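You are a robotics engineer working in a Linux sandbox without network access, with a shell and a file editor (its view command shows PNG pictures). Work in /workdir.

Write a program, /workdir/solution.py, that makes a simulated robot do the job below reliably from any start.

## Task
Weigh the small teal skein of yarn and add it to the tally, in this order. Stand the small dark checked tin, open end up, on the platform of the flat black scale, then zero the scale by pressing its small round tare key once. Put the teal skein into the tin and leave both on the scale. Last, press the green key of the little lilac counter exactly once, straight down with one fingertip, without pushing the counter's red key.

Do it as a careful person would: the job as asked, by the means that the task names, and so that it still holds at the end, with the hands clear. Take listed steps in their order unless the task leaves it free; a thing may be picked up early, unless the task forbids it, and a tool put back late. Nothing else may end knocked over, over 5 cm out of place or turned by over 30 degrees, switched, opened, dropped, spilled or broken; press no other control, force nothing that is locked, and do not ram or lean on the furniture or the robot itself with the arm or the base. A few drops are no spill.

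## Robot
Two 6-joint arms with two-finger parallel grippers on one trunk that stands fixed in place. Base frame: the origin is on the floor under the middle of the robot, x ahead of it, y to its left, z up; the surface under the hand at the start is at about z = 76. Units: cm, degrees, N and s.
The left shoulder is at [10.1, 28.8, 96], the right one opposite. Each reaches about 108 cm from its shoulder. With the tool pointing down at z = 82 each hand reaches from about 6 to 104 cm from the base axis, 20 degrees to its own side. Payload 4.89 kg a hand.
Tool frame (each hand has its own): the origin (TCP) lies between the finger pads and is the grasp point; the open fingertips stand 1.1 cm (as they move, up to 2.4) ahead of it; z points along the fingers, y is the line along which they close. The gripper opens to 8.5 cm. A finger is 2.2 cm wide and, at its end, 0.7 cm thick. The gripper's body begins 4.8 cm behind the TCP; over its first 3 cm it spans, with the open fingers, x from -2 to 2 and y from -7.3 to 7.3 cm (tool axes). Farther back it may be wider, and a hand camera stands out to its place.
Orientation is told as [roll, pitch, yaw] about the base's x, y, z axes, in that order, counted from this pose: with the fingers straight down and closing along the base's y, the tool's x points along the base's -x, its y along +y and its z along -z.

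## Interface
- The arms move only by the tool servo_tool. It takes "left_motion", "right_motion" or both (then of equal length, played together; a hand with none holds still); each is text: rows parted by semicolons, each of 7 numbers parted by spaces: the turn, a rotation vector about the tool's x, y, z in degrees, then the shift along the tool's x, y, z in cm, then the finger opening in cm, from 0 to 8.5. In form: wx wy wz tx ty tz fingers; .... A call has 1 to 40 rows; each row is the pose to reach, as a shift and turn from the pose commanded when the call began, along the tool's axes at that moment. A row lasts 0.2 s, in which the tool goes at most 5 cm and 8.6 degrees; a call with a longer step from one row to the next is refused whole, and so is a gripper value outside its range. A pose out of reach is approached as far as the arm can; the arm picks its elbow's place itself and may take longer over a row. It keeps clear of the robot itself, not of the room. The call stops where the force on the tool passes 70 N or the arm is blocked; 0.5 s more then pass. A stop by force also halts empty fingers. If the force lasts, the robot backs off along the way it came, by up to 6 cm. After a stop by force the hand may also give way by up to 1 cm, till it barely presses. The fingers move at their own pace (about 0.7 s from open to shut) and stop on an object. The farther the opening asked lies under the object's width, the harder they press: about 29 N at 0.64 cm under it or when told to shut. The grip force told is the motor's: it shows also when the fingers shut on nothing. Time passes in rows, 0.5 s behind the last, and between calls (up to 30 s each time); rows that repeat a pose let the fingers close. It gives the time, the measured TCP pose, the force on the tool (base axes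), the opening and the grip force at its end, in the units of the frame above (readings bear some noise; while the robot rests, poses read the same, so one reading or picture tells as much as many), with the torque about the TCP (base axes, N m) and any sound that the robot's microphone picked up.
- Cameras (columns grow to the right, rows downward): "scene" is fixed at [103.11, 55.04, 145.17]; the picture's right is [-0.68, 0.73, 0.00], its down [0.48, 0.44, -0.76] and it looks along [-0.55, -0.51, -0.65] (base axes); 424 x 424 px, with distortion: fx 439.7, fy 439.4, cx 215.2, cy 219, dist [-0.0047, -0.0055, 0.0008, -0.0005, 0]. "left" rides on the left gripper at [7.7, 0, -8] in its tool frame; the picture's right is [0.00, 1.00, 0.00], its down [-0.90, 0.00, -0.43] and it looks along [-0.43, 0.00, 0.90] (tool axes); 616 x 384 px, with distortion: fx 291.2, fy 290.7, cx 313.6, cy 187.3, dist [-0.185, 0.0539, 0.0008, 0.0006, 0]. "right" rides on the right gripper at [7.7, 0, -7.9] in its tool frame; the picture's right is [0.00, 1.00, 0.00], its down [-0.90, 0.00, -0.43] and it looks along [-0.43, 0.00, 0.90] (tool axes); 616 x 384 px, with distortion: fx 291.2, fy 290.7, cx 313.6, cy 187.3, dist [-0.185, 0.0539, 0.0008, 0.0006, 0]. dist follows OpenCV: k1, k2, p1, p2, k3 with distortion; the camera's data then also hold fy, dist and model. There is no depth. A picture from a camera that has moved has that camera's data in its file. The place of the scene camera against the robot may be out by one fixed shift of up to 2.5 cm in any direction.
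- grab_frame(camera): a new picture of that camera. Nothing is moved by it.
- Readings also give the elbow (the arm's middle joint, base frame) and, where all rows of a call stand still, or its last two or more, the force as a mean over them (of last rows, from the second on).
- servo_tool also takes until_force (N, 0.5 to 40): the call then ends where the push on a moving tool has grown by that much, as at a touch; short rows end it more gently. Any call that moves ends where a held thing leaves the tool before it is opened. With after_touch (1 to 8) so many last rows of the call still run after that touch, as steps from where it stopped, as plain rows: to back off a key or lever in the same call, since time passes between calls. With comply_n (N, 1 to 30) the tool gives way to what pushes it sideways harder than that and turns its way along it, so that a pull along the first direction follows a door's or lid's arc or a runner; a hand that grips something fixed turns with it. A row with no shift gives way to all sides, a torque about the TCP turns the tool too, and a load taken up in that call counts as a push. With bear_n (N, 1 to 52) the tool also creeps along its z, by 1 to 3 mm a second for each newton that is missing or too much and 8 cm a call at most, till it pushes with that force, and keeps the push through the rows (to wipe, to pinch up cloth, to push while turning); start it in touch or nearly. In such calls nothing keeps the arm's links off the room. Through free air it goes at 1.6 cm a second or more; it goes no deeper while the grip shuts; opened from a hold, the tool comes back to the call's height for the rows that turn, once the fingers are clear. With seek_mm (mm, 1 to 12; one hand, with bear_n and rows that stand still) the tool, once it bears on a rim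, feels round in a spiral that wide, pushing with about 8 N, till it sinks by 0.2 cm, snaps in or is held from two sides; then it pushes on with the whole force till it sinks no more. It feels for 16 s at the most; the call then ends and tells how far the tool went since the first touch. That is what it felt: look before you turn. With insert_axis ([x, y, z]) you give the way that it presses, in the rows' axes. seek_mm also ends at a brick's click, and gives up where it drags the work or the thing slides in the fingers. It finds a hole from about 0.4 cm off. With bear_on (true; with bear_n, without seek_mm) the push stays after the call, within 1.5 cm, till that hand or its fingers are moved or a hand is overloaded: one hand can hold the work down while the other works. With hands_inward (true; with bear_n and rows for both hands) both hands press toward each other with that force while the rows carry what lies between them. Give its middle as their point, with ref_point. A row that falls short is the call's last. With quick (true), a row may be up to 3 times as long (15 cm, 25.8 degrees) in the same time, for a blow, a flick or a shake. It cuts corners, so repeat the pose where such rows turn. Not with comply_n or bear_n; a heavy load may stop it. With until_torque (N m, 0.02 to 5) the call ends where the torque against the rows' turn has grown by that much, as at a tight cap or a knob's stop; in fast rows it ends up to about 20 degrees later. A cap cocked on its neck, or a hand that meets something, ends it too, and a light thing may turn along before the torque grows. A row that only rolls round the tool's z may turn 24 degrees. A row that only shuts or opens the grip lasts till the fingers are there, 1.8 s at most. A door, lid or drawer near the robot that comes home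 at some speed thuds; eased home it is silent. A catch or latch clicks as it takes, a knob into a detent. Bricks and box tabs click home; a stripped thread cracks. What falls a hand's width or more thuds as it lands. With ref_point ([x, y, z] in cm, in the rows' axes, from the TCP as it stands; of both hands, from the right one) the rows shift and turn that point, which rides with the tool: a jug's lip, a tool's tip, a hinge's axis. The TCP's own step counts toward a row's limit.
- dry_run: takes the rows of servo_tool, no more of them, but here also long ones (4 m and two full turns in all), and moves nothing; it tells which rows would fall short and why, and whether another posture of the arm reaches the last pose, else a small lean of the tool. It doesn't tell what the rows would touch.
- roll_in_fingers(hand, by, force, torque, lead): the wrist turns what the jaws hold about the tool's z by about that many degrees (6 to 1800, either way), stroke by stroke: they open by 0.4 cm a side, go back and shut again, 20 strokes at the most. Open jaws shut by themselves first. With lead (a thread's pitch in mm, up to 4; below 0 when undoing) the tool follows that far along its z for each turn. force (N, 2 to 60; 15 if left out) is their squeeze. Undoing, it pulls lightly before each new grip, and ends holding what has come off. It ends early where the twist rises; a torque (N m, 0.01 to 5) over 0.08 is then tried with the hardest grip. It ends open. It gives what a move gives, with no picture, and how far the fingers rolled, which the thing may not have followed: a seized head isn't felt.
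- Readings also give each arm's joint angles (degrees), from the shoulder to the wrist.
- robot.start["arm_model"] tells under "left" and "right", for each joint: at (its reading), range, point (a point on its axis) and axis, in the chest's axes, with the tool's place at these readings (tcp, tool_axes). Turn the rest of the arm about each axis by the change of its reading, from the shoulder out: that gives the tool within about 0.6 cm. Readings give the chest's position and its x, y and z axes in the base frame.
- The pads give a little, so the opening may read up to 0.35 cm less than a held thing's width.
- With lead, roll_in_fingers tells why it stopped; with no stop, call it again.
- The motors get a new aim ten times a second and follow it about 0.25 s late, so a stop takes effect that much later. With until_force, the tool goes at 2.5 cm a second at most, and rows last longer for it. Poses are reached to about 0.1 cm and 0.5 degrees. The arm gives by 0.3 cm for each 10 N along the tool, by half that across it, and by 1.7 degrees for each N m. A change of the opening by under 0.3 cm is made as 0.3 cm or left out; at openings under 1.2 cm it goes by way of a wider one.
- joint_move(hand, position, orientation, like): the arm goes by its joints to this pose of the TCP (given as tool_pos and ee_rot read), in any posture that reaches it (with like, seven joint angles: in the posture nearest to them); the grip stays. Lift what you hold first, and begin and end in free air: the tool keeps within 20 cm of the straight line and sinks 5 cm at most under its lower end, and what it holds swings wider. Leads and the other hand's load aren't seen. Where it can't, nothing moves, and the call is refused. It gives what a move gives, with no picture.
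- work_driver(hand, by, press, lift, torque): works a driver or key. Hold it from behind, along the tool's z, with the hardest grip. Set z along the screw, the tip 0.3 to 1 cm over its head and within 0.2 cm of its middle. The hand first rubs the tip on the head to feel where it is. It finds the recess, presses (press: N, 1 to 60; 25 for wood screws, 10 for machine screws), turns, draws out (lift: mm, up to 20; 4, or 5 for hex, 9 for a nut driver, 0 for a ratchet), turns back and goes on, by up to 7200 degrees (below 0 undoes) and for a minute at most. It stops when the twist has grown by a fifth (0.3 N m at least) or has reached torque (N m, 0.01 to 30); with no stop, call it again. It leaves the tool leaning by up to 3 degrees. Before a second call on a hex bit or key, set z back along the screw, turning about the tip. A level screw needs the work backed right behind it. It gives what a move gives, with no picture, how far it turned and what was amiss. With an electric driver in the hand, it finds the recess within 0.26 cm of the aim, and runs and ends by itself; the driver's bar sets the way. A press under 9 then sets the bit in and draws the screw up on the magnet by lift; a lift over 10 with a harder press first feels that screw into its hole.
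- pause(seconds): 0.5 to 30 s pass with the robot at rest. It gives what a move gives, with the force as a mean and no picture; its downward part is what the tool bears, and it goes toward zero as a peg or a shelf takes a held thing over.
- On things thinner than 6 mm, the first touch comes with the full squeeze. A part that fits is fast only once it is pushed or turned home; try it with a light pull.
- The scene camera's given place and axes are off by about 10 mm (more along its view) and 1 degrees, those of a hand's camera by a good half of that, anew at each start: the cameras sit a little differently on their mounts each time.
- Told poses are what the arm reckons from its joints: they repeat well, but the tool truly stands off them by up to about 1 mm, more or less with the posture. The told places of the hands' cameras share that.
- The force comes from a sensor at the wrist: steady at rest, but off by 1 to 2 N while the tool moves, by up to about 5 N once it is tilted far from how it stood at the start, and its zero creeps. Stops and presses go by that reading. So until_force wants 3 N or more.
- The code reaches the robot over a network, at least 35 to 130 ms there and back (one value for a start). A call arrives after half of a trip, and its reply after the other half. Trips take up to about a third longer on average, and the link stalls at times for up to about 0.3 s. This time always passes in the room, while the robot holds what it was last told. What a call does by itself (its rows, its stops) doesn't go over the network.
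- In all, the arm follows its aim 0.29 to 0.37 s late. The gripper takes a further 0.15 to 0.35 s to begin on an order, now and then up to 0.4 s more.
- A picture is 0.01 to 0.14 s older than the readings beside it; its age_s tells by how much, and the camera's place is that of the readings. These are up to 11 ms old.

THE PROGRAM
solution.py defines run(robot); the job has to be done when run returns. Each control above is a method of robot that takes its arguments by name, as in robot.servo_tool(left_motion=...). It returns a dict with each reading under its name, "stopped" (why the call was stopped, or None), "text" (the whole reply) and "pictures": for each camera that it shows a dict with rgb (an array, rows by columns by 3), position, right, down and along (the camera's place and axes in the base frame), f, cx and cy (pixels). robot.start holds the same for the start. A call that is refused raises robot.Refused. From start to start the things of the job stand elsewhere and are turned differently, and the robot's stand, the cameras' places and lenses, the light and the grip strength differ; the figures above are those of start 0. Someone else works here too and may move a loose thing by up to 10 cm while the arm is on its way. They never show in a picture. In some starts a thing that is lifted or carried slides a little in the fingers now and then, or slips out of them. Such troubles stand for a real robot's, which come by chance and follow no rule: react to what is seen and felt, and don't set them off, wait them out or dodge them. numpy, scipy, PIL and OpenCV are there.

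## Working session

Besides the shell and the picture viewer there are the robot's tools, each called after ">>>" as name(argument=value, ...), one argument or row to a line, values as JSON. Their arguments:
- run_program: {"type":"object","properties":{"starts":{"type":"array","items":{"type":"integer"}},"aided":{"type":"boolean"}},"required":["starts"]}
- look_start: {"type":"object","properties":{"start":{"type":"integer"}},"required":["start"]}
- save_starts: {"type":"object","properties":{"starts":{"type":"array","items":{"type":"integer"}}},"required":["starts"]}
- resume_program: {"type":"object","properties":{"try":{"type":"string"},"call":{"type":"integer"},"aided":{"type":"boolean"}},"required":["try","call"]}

Start 0 reads:
clock: 0.0
left_tool_pos: [58.29, 43.99, 108.74]
left_ee_rot: [0.0, 0.0, -0.1]
left_force: [0.0, 0.0, 0.0]
left_torque: [0.0, 0.0, 0.0]
left_gripper_width: 8.53
left_gripper_force: 0.1
left_joint angles: [-17.0, 2.4, 0.0, 95.7, 98.1, 90.0, -17.1]
left_elbow: [7.89, 41.79, 138.48]
right_tool_pos: [53.54, -16.57, 109.42]
right_ee_rot: [0.0, 0.1, 0.0]
right_force: [0.0, 0.0, 0.0]
right_torque: [0.0, 0.0, 0.0]
right_gripper_width: 8.53
right_gripper_force: 0.0
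right_joint angles: [13.7, 4.5, 0.0, 92.4, 96.9, 89.9, 13.7]
right_elbow: [9.11, -40.5, 138.4]
chest position: [-0.01, 0.01, 96.01]
chest axes: [[1.0, -0.0002, 0.0], [0.0002, 1.0, 0.0], [0.0, 0.0, 1.0]]
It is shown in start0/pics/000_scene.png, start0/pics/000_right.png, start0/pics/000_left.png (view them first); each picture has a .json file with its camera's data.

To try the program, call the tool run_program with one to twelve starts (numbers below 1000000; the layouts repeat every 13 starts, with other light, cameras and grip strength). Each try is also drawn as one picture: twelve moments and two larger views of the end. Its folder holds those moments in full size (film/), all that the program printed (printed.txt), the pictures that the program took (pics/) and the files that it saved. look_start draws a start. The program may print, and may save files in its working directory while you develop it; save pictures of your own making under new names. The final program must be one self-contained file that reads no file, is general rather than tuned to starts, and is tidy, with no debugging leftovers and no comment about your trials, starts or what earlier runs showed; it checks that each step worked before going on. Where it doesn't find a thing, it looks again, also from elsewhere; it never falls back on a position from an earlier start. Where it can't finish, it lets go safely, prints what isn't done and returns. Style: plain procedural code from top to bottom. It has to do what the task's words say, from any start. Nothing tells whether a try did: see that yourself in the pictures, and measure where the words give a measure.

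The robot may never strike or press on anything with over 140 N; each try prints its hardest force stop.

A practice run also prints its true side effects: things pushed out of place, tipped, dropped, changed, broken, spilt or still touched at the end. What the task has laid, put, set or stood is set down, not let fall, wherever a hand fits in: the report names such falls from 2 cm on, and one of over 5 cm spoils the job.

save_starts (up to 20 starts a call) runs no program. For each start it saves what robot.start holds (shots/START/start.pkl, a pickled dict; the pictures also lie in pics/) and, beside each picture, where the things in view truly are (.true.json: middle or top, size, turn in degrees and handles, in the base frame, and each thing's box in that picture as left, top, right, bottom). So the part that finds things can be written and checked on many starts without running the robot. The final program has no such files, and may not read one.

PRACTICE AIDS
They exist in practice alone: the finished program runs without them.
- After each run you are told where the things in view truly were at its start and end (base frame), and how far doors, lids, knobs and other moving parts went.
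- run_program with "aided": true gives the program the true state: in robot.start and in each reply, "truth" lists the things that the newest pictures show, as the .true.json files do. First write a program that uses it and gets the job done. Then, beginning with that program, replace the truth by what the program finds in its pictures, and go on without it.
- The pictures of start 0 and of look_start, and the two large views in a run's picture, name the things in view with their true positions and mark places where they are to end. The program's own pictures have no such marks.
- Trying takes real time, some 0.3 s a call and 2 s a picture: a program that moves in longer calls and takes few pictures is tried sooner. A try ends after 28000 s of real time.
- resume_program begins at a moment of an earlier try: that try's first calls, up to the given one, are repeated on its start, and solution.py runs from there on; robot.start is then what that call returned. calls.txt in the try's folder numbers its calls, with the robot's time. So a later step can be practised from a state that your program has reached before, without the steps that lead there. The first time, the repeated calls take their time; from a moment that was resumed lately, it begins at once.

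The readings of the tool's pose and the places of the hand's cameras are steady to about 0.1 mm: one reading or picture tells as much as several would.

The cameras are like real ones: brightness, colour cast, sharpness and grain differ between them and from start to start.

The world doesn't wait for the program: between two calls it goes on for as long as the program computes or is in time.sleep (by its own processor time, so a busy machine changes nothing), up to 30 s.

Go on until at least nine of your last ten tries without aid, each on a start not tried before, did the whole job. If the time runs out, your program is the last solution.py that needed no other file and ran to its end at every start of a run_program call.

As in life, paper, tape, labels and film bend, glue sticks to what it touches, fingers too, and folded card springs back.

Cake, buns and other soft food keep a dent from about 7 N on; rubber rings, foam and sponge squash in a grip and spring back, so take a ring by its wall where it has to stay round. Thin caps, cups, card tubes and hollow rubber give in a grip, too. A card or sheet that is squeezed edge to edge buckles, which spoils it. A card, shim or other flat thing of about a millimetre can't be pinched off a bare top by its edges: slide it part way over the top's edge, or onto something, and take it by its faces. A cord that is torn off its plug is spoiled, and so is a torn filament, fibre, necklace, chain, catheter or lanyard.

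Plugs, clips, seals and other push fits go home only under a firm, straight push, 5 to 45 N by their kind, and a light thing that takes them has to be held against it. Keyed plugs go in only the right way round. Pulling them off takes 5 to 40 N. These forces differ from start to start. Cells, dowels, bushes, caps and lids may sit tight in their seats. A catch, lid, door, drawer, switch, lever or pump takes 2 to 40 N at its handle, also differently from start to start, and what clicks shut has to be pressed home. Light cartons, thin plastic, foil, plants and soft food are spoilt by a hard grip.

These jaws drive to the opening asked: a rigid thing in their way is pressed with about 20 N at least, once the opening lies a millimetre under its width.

```bash
cd /workdir; ls -laR . | head -50; cat start0/pics/*.json
```

```text
.:
total 16
drwxr-xr-x  4 agent agent 4096 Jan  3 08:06 .
drwxr-xr-x 22 root  root  4096 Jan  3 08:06 ..
drwxr-xr-x  2 agent agent 4096 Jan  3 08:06 pics
drwxr-xr-x  3 agent agent 4096 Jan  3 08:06 start0

./pics:
total 8
drwxr-xr-x 2 agent agent 4096 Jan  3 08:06 .
drwxr-xr-x 4 agent agent 4096 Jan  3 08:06 ..

./start0:
total 12
drwxr-xr-x 3 agent agent 4096 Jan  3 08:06 .
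drwxr-xr-x 4 agent agent 4096 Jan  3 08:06 ..
drwxr-xr-x 2 agent agent 4096 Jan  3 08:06 pics

./start0/pics:
total 948
drwxr-xr-x 2 agent agent   4096 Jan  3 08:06 .
drwxr-xr-x 3 agent agent   4096 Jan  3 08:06 ..
-rw-r--r-- 1 agent agent    270 Jan  1  1970 000_left.json
-rw-r--r-- 1 agent agent 359863 Jan  1  1970 000_left.png
-rw-r--r-- 1 agent agent    271 Jan  1  1970 000_right.json
-rw-r--r-- 1 agent agent 317573 Jan  1  1970 000_right.png
-rw-r--r-- 1 agent agent    277 Jan  1  1970 000_scene.json
-rw-r--r-- 1 agent agent 269346 Jan  1  1970 000_scene.png
{"position": [50.67, 43.92, 116.7], "right": [0.0017, 1.0, 0.0001], "down": [0.9023, -0.0015, 0.4311], "along": [0.4311, -0.0007, -0.9023], "f": 291.2, "cx": 313.6, "cy": 187.3, "fy": 290.7, "dist": [-0.185, 0.0539, 0.0008, 0.0006, 0], "model": "radial", "age_s": 0.043}{"position": [45.89, -16.47, 117.36], "right": [0.0011, 1.0, 0.0002], "down": [0.9027, -0.0011, 0.4304], "along": [0.4304, -0.0003, -0.9027], "f": 291.2, "cx": 313.6, "cy": 187.3, "fy": 290.7, "dist": [-0.185, 0.0539, 0.0008, 0.0006, 0], "model": "radial", "age_s": 0.03}{"position": [103.11, 55.04, 145.17], "right": [-0.6789, 0.7343, 0.0], "down": [0.4808, 0.4445, -0.7558], "along": [-0.5549, -0.5131, -0.6548], "f": 439.7, "cx": 215.2, "cy": 219.0, "fy": 439.4, "dist": [-0.0047, -0.0055, 0.0008, -0.0005, 0], "model": "radial", "age_s": 0.041}
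```

View /workdir/start0/pics/000_scene.png

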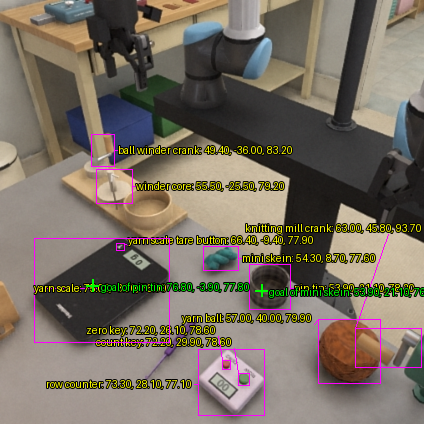

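View /workdir/start0/pics/000_right.png

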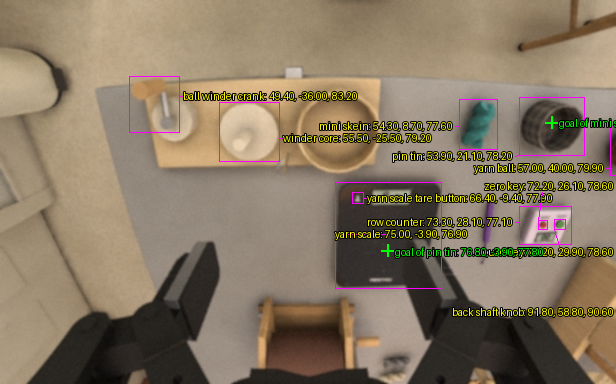

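View /workdir/start0/pics/000_left.png

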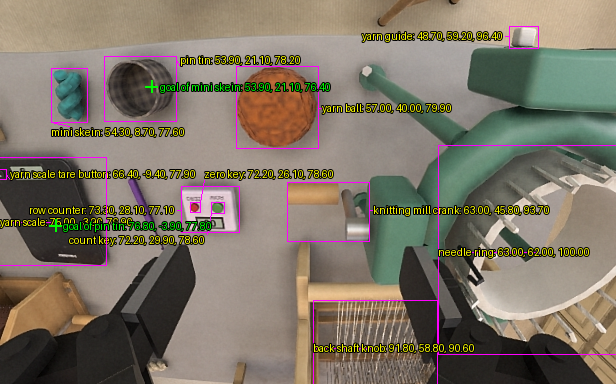

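>>> save_starts(
  starts=[0,1,2,3,4,5,6,7,8,9,10,11,12,13,14,15,16,17,18,19],
)

```text
shots/0: start.pkl, pics/000_scene.true.json, pics/000_right.true.json, pics/000_left.true.json
shots/1: start.pkl, pics/000_scene.true.json, pics/000_right.true.json, pics/000_left.true.json
shots/2: start.pkl, pics/000_scene.true.json, pics/000_right.true.json, pics/000_left.true.json
shots/3: start.pkl, pics/000_scene.true.json, pics/000_right.true.json, pics/000_left.true.json
shots/4: start.pkl, pics/000_scene.true.json, pics/000_right.true.json, pics/000_left.true.json
shots/5: start.pkl, pics/000_scene.true.json, pics/000_right.true.json, pics/000_left.true.json
shots/6: start.pkl, pics/000_scene.true.json, pics/000_right.true.json, pics/000_left.true.json
shots/7: start.pkl, pics/000_scene.true.json, pics/000_right.true.json, pics/000_left.true.json
shots/8: start.pkl, pics/000_scene.true.json, pics/000_right.true.json, pics/000_left.true.json
shots/9: start.pkl, pics/000_scene.true.json, pics/000_right.true.json, pics/000_left.true.json
shots/10: start.pkl, pics/000_scene.true.json, pics/000_right.true.json, pics/000_left.true.json
shots/11: start.pkl, pics/000_scene.true.json, pics/000_right.true.json, pics/000_left.true.json
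shots/12: start.pkl, pics/000_scene.true.json, pics/000_right.true.json, pics/000_left.true.json
shots/13: start.pkl, pics/000_scene.true.json, pics/000_right.true.json, pics/000_left.true.json
shots/14: start.pkl, pics/000_scene.true.json, pics/000_right.true.json, pics/000_left.true.json
shots/15: start.pkl, pics/000_scene.true.json, pics/000_right.true.json, pics/000_left.true.json
shots/16: start.pkl, pics/000_scene.true.json, pics/000_right.true.json, pics/000_left.true.json
shots/17: start.pkl, pics/000_scene.true.json, pics/000_right.true.json, pics/000_left.true.json
shots/18: start.pkl, pics/000_scene.true.json, pics/000_right.true.json, pics/000_left.true.json
shots/19: start.pkl, pics/000_scene.true.json, pics/000_right.true.json, pics/000_left.true.json
```

```bash
cd /workdir; ls -R shots/0; cat shots/0/pics/000_scene.true.json; echo; cat shots/0/pics/000_left.true.json; echo; python3 -c "
import pickle
s=pickle.load(open('shots/0/start.pkl','rb'))
for k,v in s.items():
    if k!='pictures': print(k,repr(v))
for k,v in s['pictures'].items():
    print(k,{a:(b if a!='rgb' else b.shape) for a,b in v.items()})
"; nproc; python3 -c "import cv2,scipy,numpy;print(cv2.__version__,scipy.__version__,numpy.__version__)"; pip list 2>/dev/null
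```

```text
shots/0:
pics
start.pkl

shots/0/pics:
000_left.json
000_left.png
000_left.true.json
000_right.json
000_right.png
000_right.true.json
000_scene.json
000_scene.png
000_scene.true.json
{"time_s": 0.0, "things": [{"name": "pin tin", "centre": [53.9, 21.1, 78.2], "size": [7.6, 7.6, 4.5], "yaw": 11.0, "tilt": 0, "foot_top_z": [76.0, 80.5], "box": [249, 264, 290, 309]}, {"name": "yarn scale pan", "top": [76.8, -3.9, 77.8], "size": [14.6, 14.0], "yaw": -90.0}, {"name": "yarn scale tare button", "centre": [66.4, -9.4, 77.9], "handles": [[66.4, -9.4, 78.1]], "moves": "slides", "axis": [0.0, 0.0, -1.0], "now": -0.0, "shut_open": [0.0, 0.2], "box": [116, 243, 124, 250]}, {"name": "mini skein", "centre": [54.3, 8.7, 77.6], "size": [6.8, 3.4, 3.3], "yaw": -13.0, "tilt": 0, "foot_top_z": [76.0, 79.3], "box": [203, 246, 238, 270]}, {"name": "pin tin", "top": [53.9, 21.1, 76.4], "size": [5.2, 5.2], "yaw": 11.0}, {"name": "count key", "centre": [72.2, 29.9, 78.6], "handles": [[72.2, 29.9, 78.9]], "moves": "slides", "axis": [0.0, 0.0, -1.0], "now": -0.0, "shut_open": [0.0, 0.3], "box": [238, 373, 249, 385]}, {"name": "zero key", "centre": [72.2, 26.1, 78.6], "handles": [[72.2, 26.1, 78.9]], "moves": "slides", "axis": [0.0, 0.0, -1.0], "now": -0.0, "shut_open": [0.0, 0.3], "box": [222, 360, 230, 369]}, {"name": "knitting mill crank", "centre": [63.0, 45.8, 93.7], "handles": [[63.0, 44.2, 92.0]], "moves": "turns", "axis": [0.0, 1.0, 0.0], "pivot": [63.0, 49.0, 98.0], "now": 0.0, "shut_open": [0.0, 360.0], "box": [355, 328, 421, 367]}, {"name": "needle ring", "centre": [63.0, 62.0, 100.0], "moves": "turns", "axis": [0.0, 0.0, 1.0], "pivot": [63.0, 62.0, 101.0], "now": 0.0, "shut_open": [0.0, 360.0]}, {"name": "yarn guide", "centre": [48.7, 59.2, 96.4], "handles": [[48.6, 59.2, 96.4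]], "moves": "slides", "axis": [0.0, 0.0, 1.0], "now": -0.0, "shut_open": [0.0, 1.2]}, {"name": "yarn ball", "centre": [57.0, 40.0, 79.9], "size": [10.0, 10.0, 7.8], "yaw": -145.0, "tilt": 0, "foot_top_z": [76.0, 83.8], "box": [318, 319, 380, 383]}, {"name": "winder core", "centre": [55.5, -25.5, 79.2], "moves": "turns", "axis": [0.0, 0.0, 1.0], "pivot": [55.5, -25.5, 78.0], "now": 0.0, "shut_open": [0.0, 360.0], "box": [96, 169, 132, 203]}, {"name": "ball winder crank", "centre": [49.4, -36.0, 83.2], "handles": [[48.0, -36.0, 84.8]], "moves": "turns", "axis": [0.0, 0.0, -1.0], "pivot": [53.0, -36.0, 80.0], "now": 0.0, "shut_open": [0.0, 360.0], "box": [91, 134, 114, 166]}, {"name": "row counter", "centre": [73.3, 28.1, 77.1], "size": [8.4, 7.5, 2.2], "yaw": -90.0, "tilt": 0, "foot_top_z": [76.0, 78.2], "box": [198, 349, 264, 415]}, {"name": "yarn scale", "centre": [75.0, -3.9, 76.9], "size": [17.0, 22.0, 1.8], "yaw": -90.0, "tilt": 0, "foot_top_z": [76.0, 77.8], "box": [34, 238, 169, 342]}, {"name": "back shaft knob", "centre": [91.8, 58.8, 90.6], "handles": [[91.8, 64.1, 109.0]], "moves": "slides", "axis": [0.0, 0.0, 1.0], "now": -0.0, "shut_open": [0.0, 3.5]}]}
{"time_s": 0.0, "things": [{"name": "pin tin", "centre": [53.9, 21.1, 78.2], "size": [7.6, 7.6, 4.5], "yaw": 11.0, "tilt": 0, "foot_top_z": [76.0, 80.5], "box": [104, 56, 176, 121]}, {"name": "yarn scale pan", "top": [76.8, -3.9, 77.8], "size": [14.6, 14.0], "yaw": -90.0}, {"name": "yarn scale tare button", "centre": [66.4, -9.4, 77.9], "handles": [[66.4, -9.4, 78.1]], "moves": "slides", "axis": [0.0, 0.0, -1.0], "now": -0.0, "shut_open": [0.0, 0.2], "box": [-2, 169, 6, 179]}, {"name": "mini skein", "centre": [54.3, 8.7, 77.6], "size": [6.8, 3.4, 3.3], "yaw": -13.0, "tilt": 0, "foot_top_z": [76.0, 79.3], "box":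 [51, 68, 87, 122]}, {"name": "pin tin", "top": [53.9, 21.1, 76.4], "size": [5.2, 5.2], "yaw": 11.0}, {"name": "count key", "centre": [72.2, 29.9, 78.6], "handles": [[72.2, 29.9, 78.9]], "moves": "slides", "axis": [0.0, 0.0, -1.0], "now": -0.0, "shut_open": [0.0, 0.3], "box": [211, 202, 224, 213]}, {"name": "zero key", "centre": [72.2, 26.1, 78.6], "handles": [[72.2, 26.1, 78.9]], "moves": "slides", "axis": [0.0, 0.0, -1.0], "now": -0.0, "shut_open": [0.0, 0.3], "box": [190, 202, 200, 212]}, {"name": "knitting mill crank", "centre": [63.0, 45.8, 93.7], "handles": [[63.0, 44.2, 92.0]], "moves": "turns", "axis": [0.0, 1.0, 0.0], "pivot": [63.0, 49.0, 98.0], "now": 0.0, "shut_open": [0.0, 360.0], "box": [287, 182, 369, 241]}, {"name": "needle ring", "centre": [63.0, 62.0, 100.0], "moves": "turns", "axis": [0.0, 0.0, 1.0], "pivot": [63.0, 62.0, 101.0], "now": 0.0, "shut_open": [0.0, 360.0], "box": [438, 145, 634, 354]}, {"name": "yarn guide", "centre": [48.7, 59.2, 96.4], "handles": [[48.6, 59.2, 96.4]], "moves": "slides", "axis": [0.0, 0.0, 1.0], "now": -0.0, "shut_open": [0.0, 1.2], "box": [509, 26, 538, 48]}, {"name": "yarn ball", "centre": [57.0, 40.0, 79.9], "size": [10.0, 10.0, 7.8], "yaw": -145.0, "tilt": 0, "foot_top_z": [76.0, 83.8], "box": [236, 66, 318, 148]}, {"name": "winder core", "centre": [55.5, -25.5, 79.2], "moves": "turns", "axis": [0.0, 0.0, 1.0], "pivot": [55.5, -25.5, 78.0], "now": 0.0, "shut_open": [0.0, 360.0]}, {"name": "ball winder crank", "centre": [49.4, -36.0, 83.2], "handles": [[48.0, -36.0, 84.8]], "moves": "turns", "axis": [0.0, 0.0, -1.0], "pivot": [53.0, -36.0, 80.0], "now": 0.0, "shut_open": [0.0, 360.0]}, {"name": "row counter", "centre": [73.3, 28.1, 77.1], "size": [8.4, 7.5, 2.2], "yaw": -90.0, "tilt": 0, "foot_top_z": [76.0, 78.2], "box":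 [181, 186, 239, 232]}, {"name": "yarn scale", "centre": [75.0, -3.9, 76.9], "size": [17.0, 22.0, 1.8], "yaw": -90.0, "tilt": 0, "foot_top_z": [76.0, 77.8], "box": [-2, 157, 106, 265]}, {"name": "back shaft knob", "centre": [91.8, 58.8, 90.6], "handles": [[91.8, 64.1, 109.0]], "moves": "slides", "axis": [0.0, 0.0, 1.0], "now": -0.0, "shut_open": [0.0, 3.5], "box": [313, 300, 437, 400]}]}
stopped None
text 'clock: 0.0\nleft_tool_pos: [58.29, 43.99, 108.74]\nleft_ee_rot: [0.0, 0.0, -0.1]\nleft_force: [0.0, 0.0, 0.0]\nleft_torque: [0.0, 0.0, 0.0]\nleft_gripper_width: 8.53\nleft_gripper_force: 0.1\nleft_joint angles: [-17.0, 2.4, 0.0, 95.7, 98.1, 90.0, -17.1]\nleft_elbow: [7.89, 41.79, 138.48]\nright_tool_pos: [53.54, -16.57, 109.42]\nright_ee_rot: [0.0, 0.1, 0.0]\nright_force: [0.0, 0.0, 0.0]\nright_torque: [0.0, 0.0, 0.0]\nright_gripper_width: 8.53\nright_gripper_force: 0.0\nright_joint angles: [13.7, 4.5, 0.0, 92.4, 96.9, 89.9, 13.7]\nright_elbow: [9.11, -40.5, 138.4]\nchest position: [-0.01, 0.01, 96.01]\nchest axes: [[1.0, -0.0002, 0.0], [0.0002, 1.0, 0.0], [0.0, 0.0, 1.0]]'
clock 0.0
left_tool_pos [58.29, 43.99, 108.74]
left_ee_rot [0.0, 0.0, -0.1]
left_force [0.0, 0.0, 0.0]
left_torque [0.0, 0.0, 0.0]
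left_gripper_width 8.53
left_gripper_force 0.1
left_joint angles [-17.0, 2.4, 0.0, 95.7, 98.1, 90.0, -17.1]
left_elbow [7.89, 41.79, 138.48]
right_tool_pos [53.54, -16.57, 109.42]
right_ee_rot [0.0, 0.1, 0.0]
right_force [0.0, 0.0, 0.0]
right_torque [0.0, 0.0, 0.0]
right_gripper_width 8.53
right_gripper_force 0.0
right_joint angles [13.7, 4.5, 0.0, 92.4, 96.9, 89.9, 13.7]
right_elbow [9.11, -40.5, 138.4]
chest position [-0.01, 0.01, 96.01]
chest axes [[1.0, -0.0002, 0.0], [0.0002, 1.0, 0.0], [0.0, 0.0, 1.0]]
arm_model {'left': {'at': [-17.03, 2.36, 0.0, 95.72, 98.08, 90.02, -17.08], 'range': [[-170.0, 170.0], [-95.0, 112.0], [0.0, 0.0], [2.0, 164.0], [-66.0, 273.0], [-170.0, 170.0], [-175.0, 175.0]], 'point': [[6.0, 42.0, 0.0], [10.04, 28.81, 0.0], [10.04, 28.81, 0.0], [7.88, 41.84, 42.46], [44.99, 53.21, 36.96], [48.71, 41.07, 36.96], [58.27, 44.0, 26.96]], 'axis': [[0.0, 0.0, -1.0], [-0.2929, 0.9561, 0.0], [0.0, 0.0, 0.0], [-0.2929, 0.9561, 0.0], [0.2929, -0.9561, 0.0], [0.9561, 0.2929, 0.0], [0.0001, -0.0003, 1.0]], 'slides': [False, False, False, False, False, False, False], 'tcp': [58.27, 44.01, 12.75], 'tool_axes': [[-1.0, 0.0008, 0.0001], [0.0008, 1.0, 0.0003], [-0.0001, 0.0003, -1.0]]}, 'right': {'at': [13.72, 4.51, 0.0, 92.44, 96.89, 89.94, 13.73], 'range': [[-170.0, 170.0], [-95.0, 112.0], [0.0, 0.0], [2.0, 164.0], [-66.0, 273.0], [-170.0, 170.0], [-175.0, 175.0]], 'point': [[6.0, -42.0, 0.0], [2.73, -28.59, 0.0], [2.73, -28.59, 0.0], [9.08, -40.53, 42.37], [46.88, -31.3, 37.62], [43.87, -18.96, 37.62], [53.57, -16.58, 27.61]], 'axis': [[0.0, 0.0, 1.0], [-0.2371, 0.9715, 0.0], [0.0, 0.0, 0.0], [-0.2371, 0.9715, 0.0], [0.2371, -0.9715, 0.0], [-0.9715, -0.2371, 0.0011], [-0.0013, 0.0007, -1.0]], 'slides': [False, False, False, False, False, False, False], 'tcp':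 [53.55, -16.57, 13.41], 'tool_axes': [[-1.0, 0.0001, 0.0013], [0.0001, 1.0, 0.0007], [-0.0013, 0.0007, -1.0]]}}
scene {'position': array([103.11,  55.04, 145.17]), 'right': array([-0.6789,  0.7343,  0.    ]), 'down': array([ 0.4808,  0.4445, -0.7558]), 'along': array([-0.5549, -0.5131, -0.6548]), 'f': 439.7, 'cx': 215.2, 'cy': 219.0, 'fy': 439.4, 'dist': array([-0.0047, -0.0055,  0.0008, -0.0005,  0.    ]), 'model': 'radial', 'age_s': 0.041, 'rgb': (424, 424, 3)}
right {'position': array([ 45.89, -16.47, 117.36]), 'right': array([1.1e-03, 1.0e+00, 2.0e-04]), 'down': array([ 0.9027, -0.0011,  0.4304]), 'along': array([ 4.304e-01, -3.000e-04, -9.027e-01]), 'f': 291.2, 'cx': 313.6, 'cy': 187.3, 'fy': 290.7, 'dist': array([-0.185 ,  0.0539,  0.0008,  0.0006,  0.    ]), 'model': 'radial', 'age_s': 0.03, 'rgb': (384, 616, 3)}
left {'position': array([ 50.67,  43.92, 116.7 ]), 'right': array([1.7e-03, 1.0e+00, 1.0e-04]), 'down': array([ 0.9023, -0.0015,  0.4311]), 'along': array([ 4.311e-01, -7.000e-04, -9.023e-01]), 'f': 291.2, 'cx': 313.6, 'cy': 187.3, 'fy': 290.7, 'dist': array([-0.185 ,  0.0539,  0.0008,  0.0006,  0.    ]), 'model': 'radial', 'age_s': 0.043, 'rgb': (384, 616, 3)}
2
4.12.0 1.16.1 2.3.5
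```

```bash
cd /workdir; mkdir -p v; cat > mont.py <<'E'
import pickle,numpy as np,cv2,sys
from PIL import Image
def row(i):
    s=pickle.load(open(f'shots/{i}/start.pkl','rb'))
    P=s['pictures']
    ims=[P[k]['rgb'] for k in('scene','right','left')]
    H=max(a.shape[0] for a in ims)
    ims=[np.pad(a,((0,H-a.shape[0]),(0,0),(0,0))) for a in ims]
    r=np.ascontiguousarray(np.hstack(ims)); cv2.putText(r,str(i),(5,25),0,1,(255,0,0),2)
    return r
for g in range(0,20,3):
    rows=[row(i) for i in range(g,min(g+3,20))]
    W=max(r.shape[1] for r in rows)
    Image.fromarray(np.vstack([np.pad(r,((0,0),(0,W-r.shape[1]),(0,0))) for r in rows])).save(f'v/m{g}.png')
E
python3 mont.py; ls v
```

```text
m0.png
m12.png
m15.png
m18.png
m3.png
m6.png
m9.png
```

View /workdir/v/m0.png

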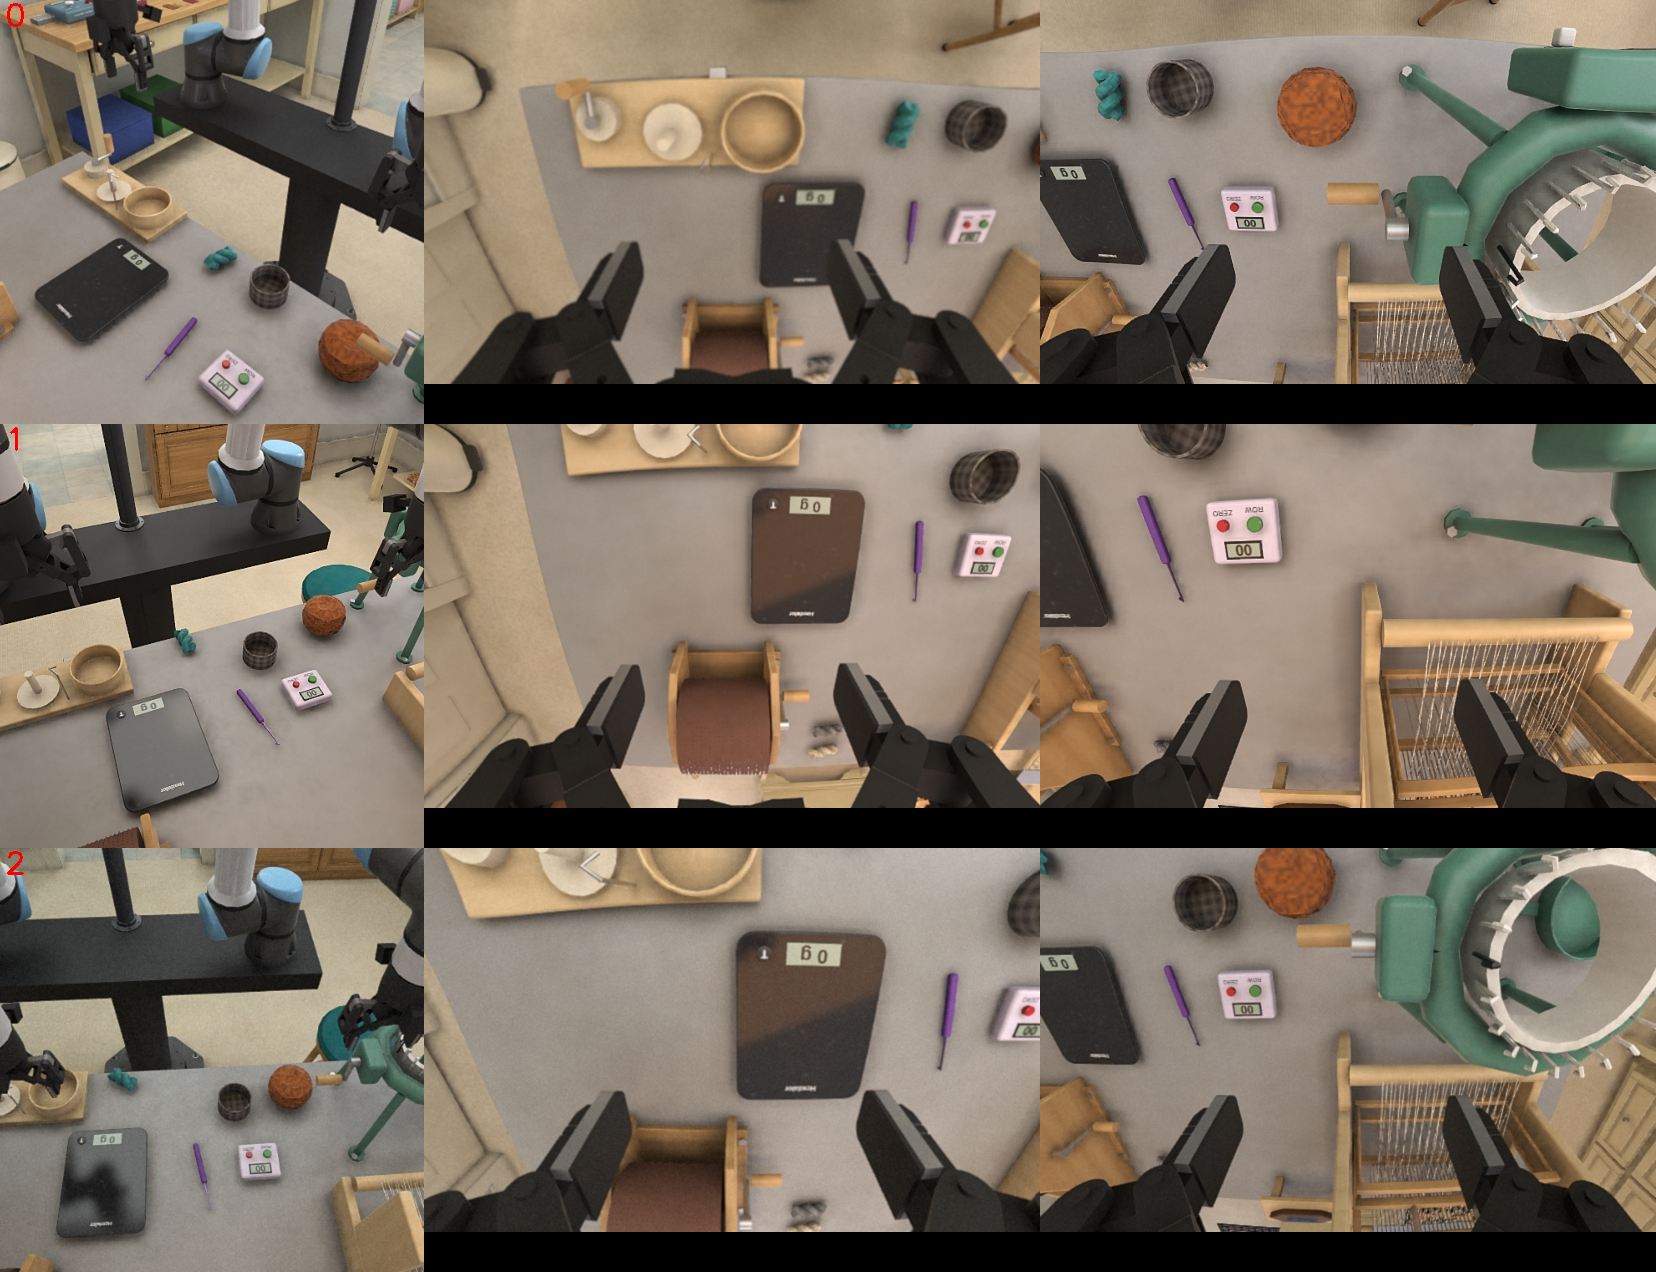

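View /workdir/v/m3.png

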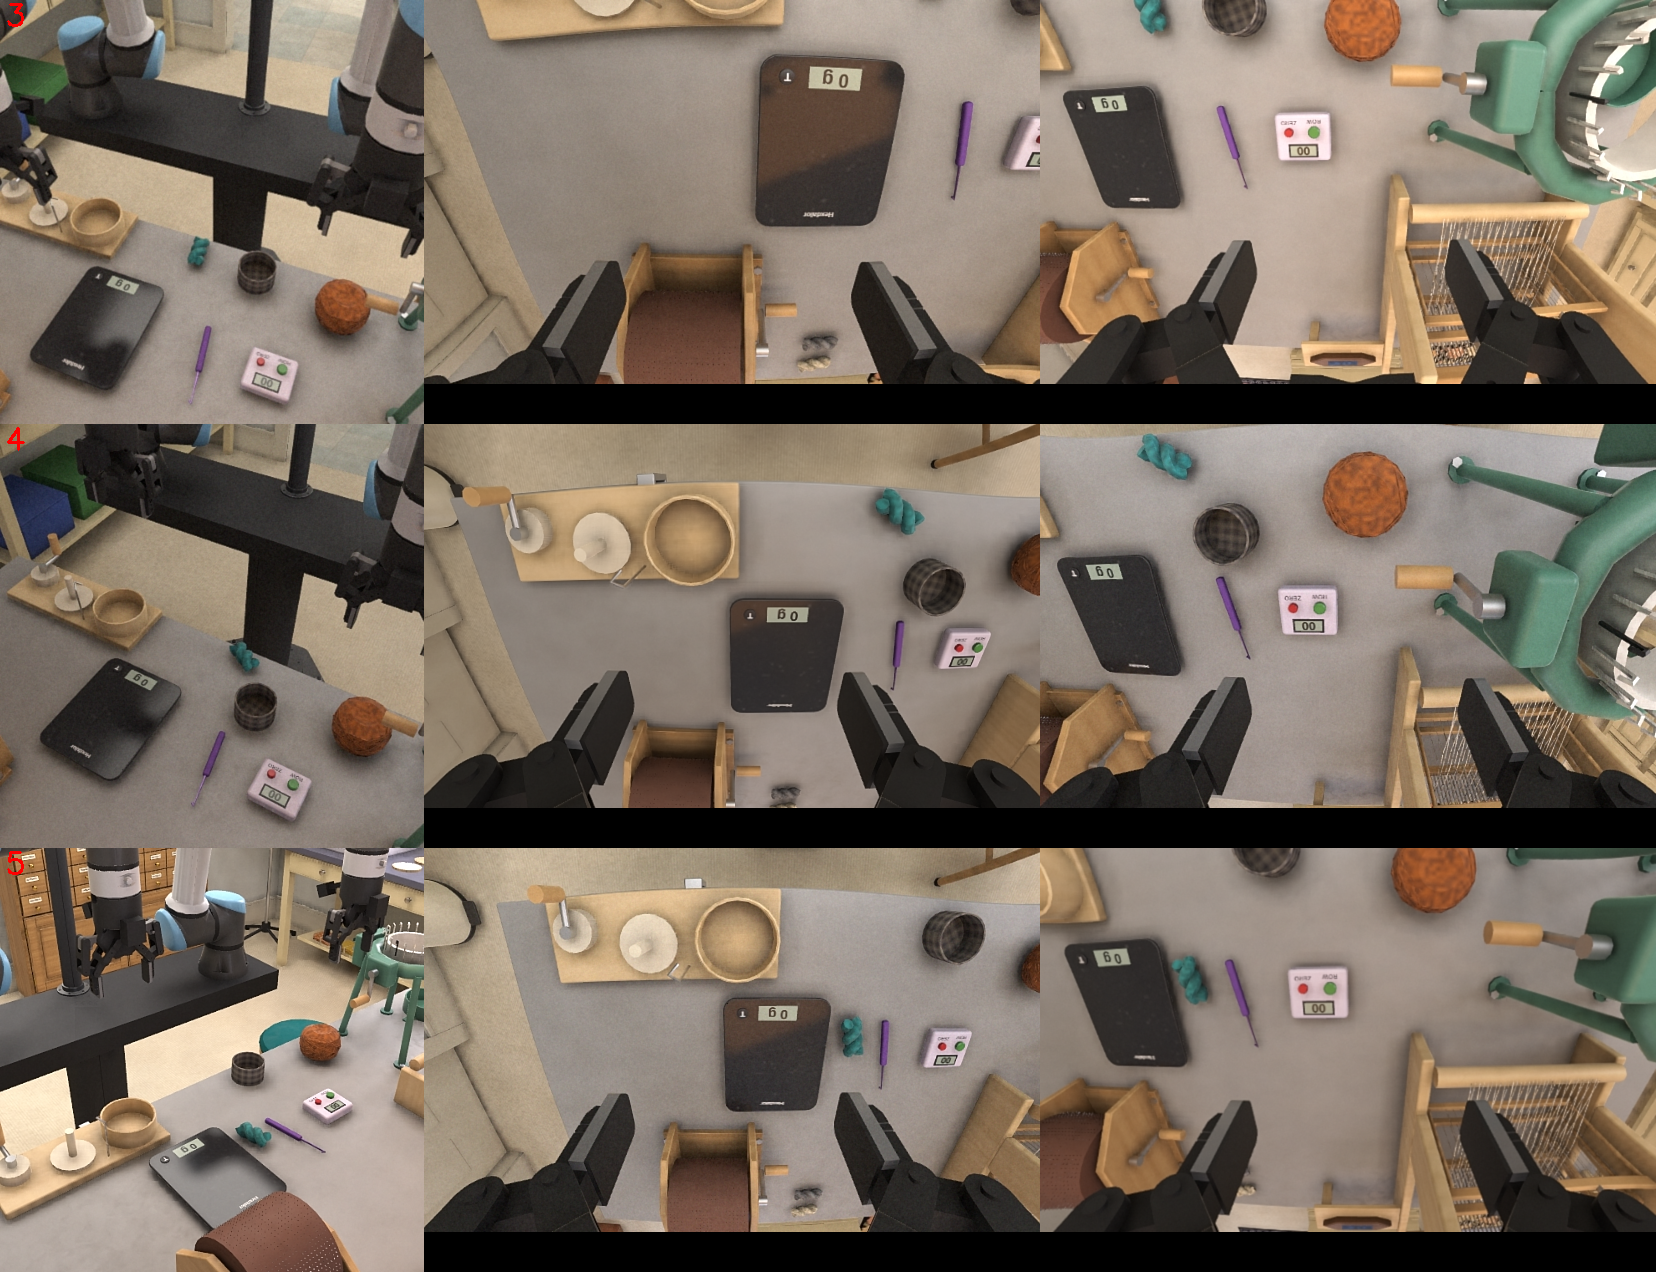

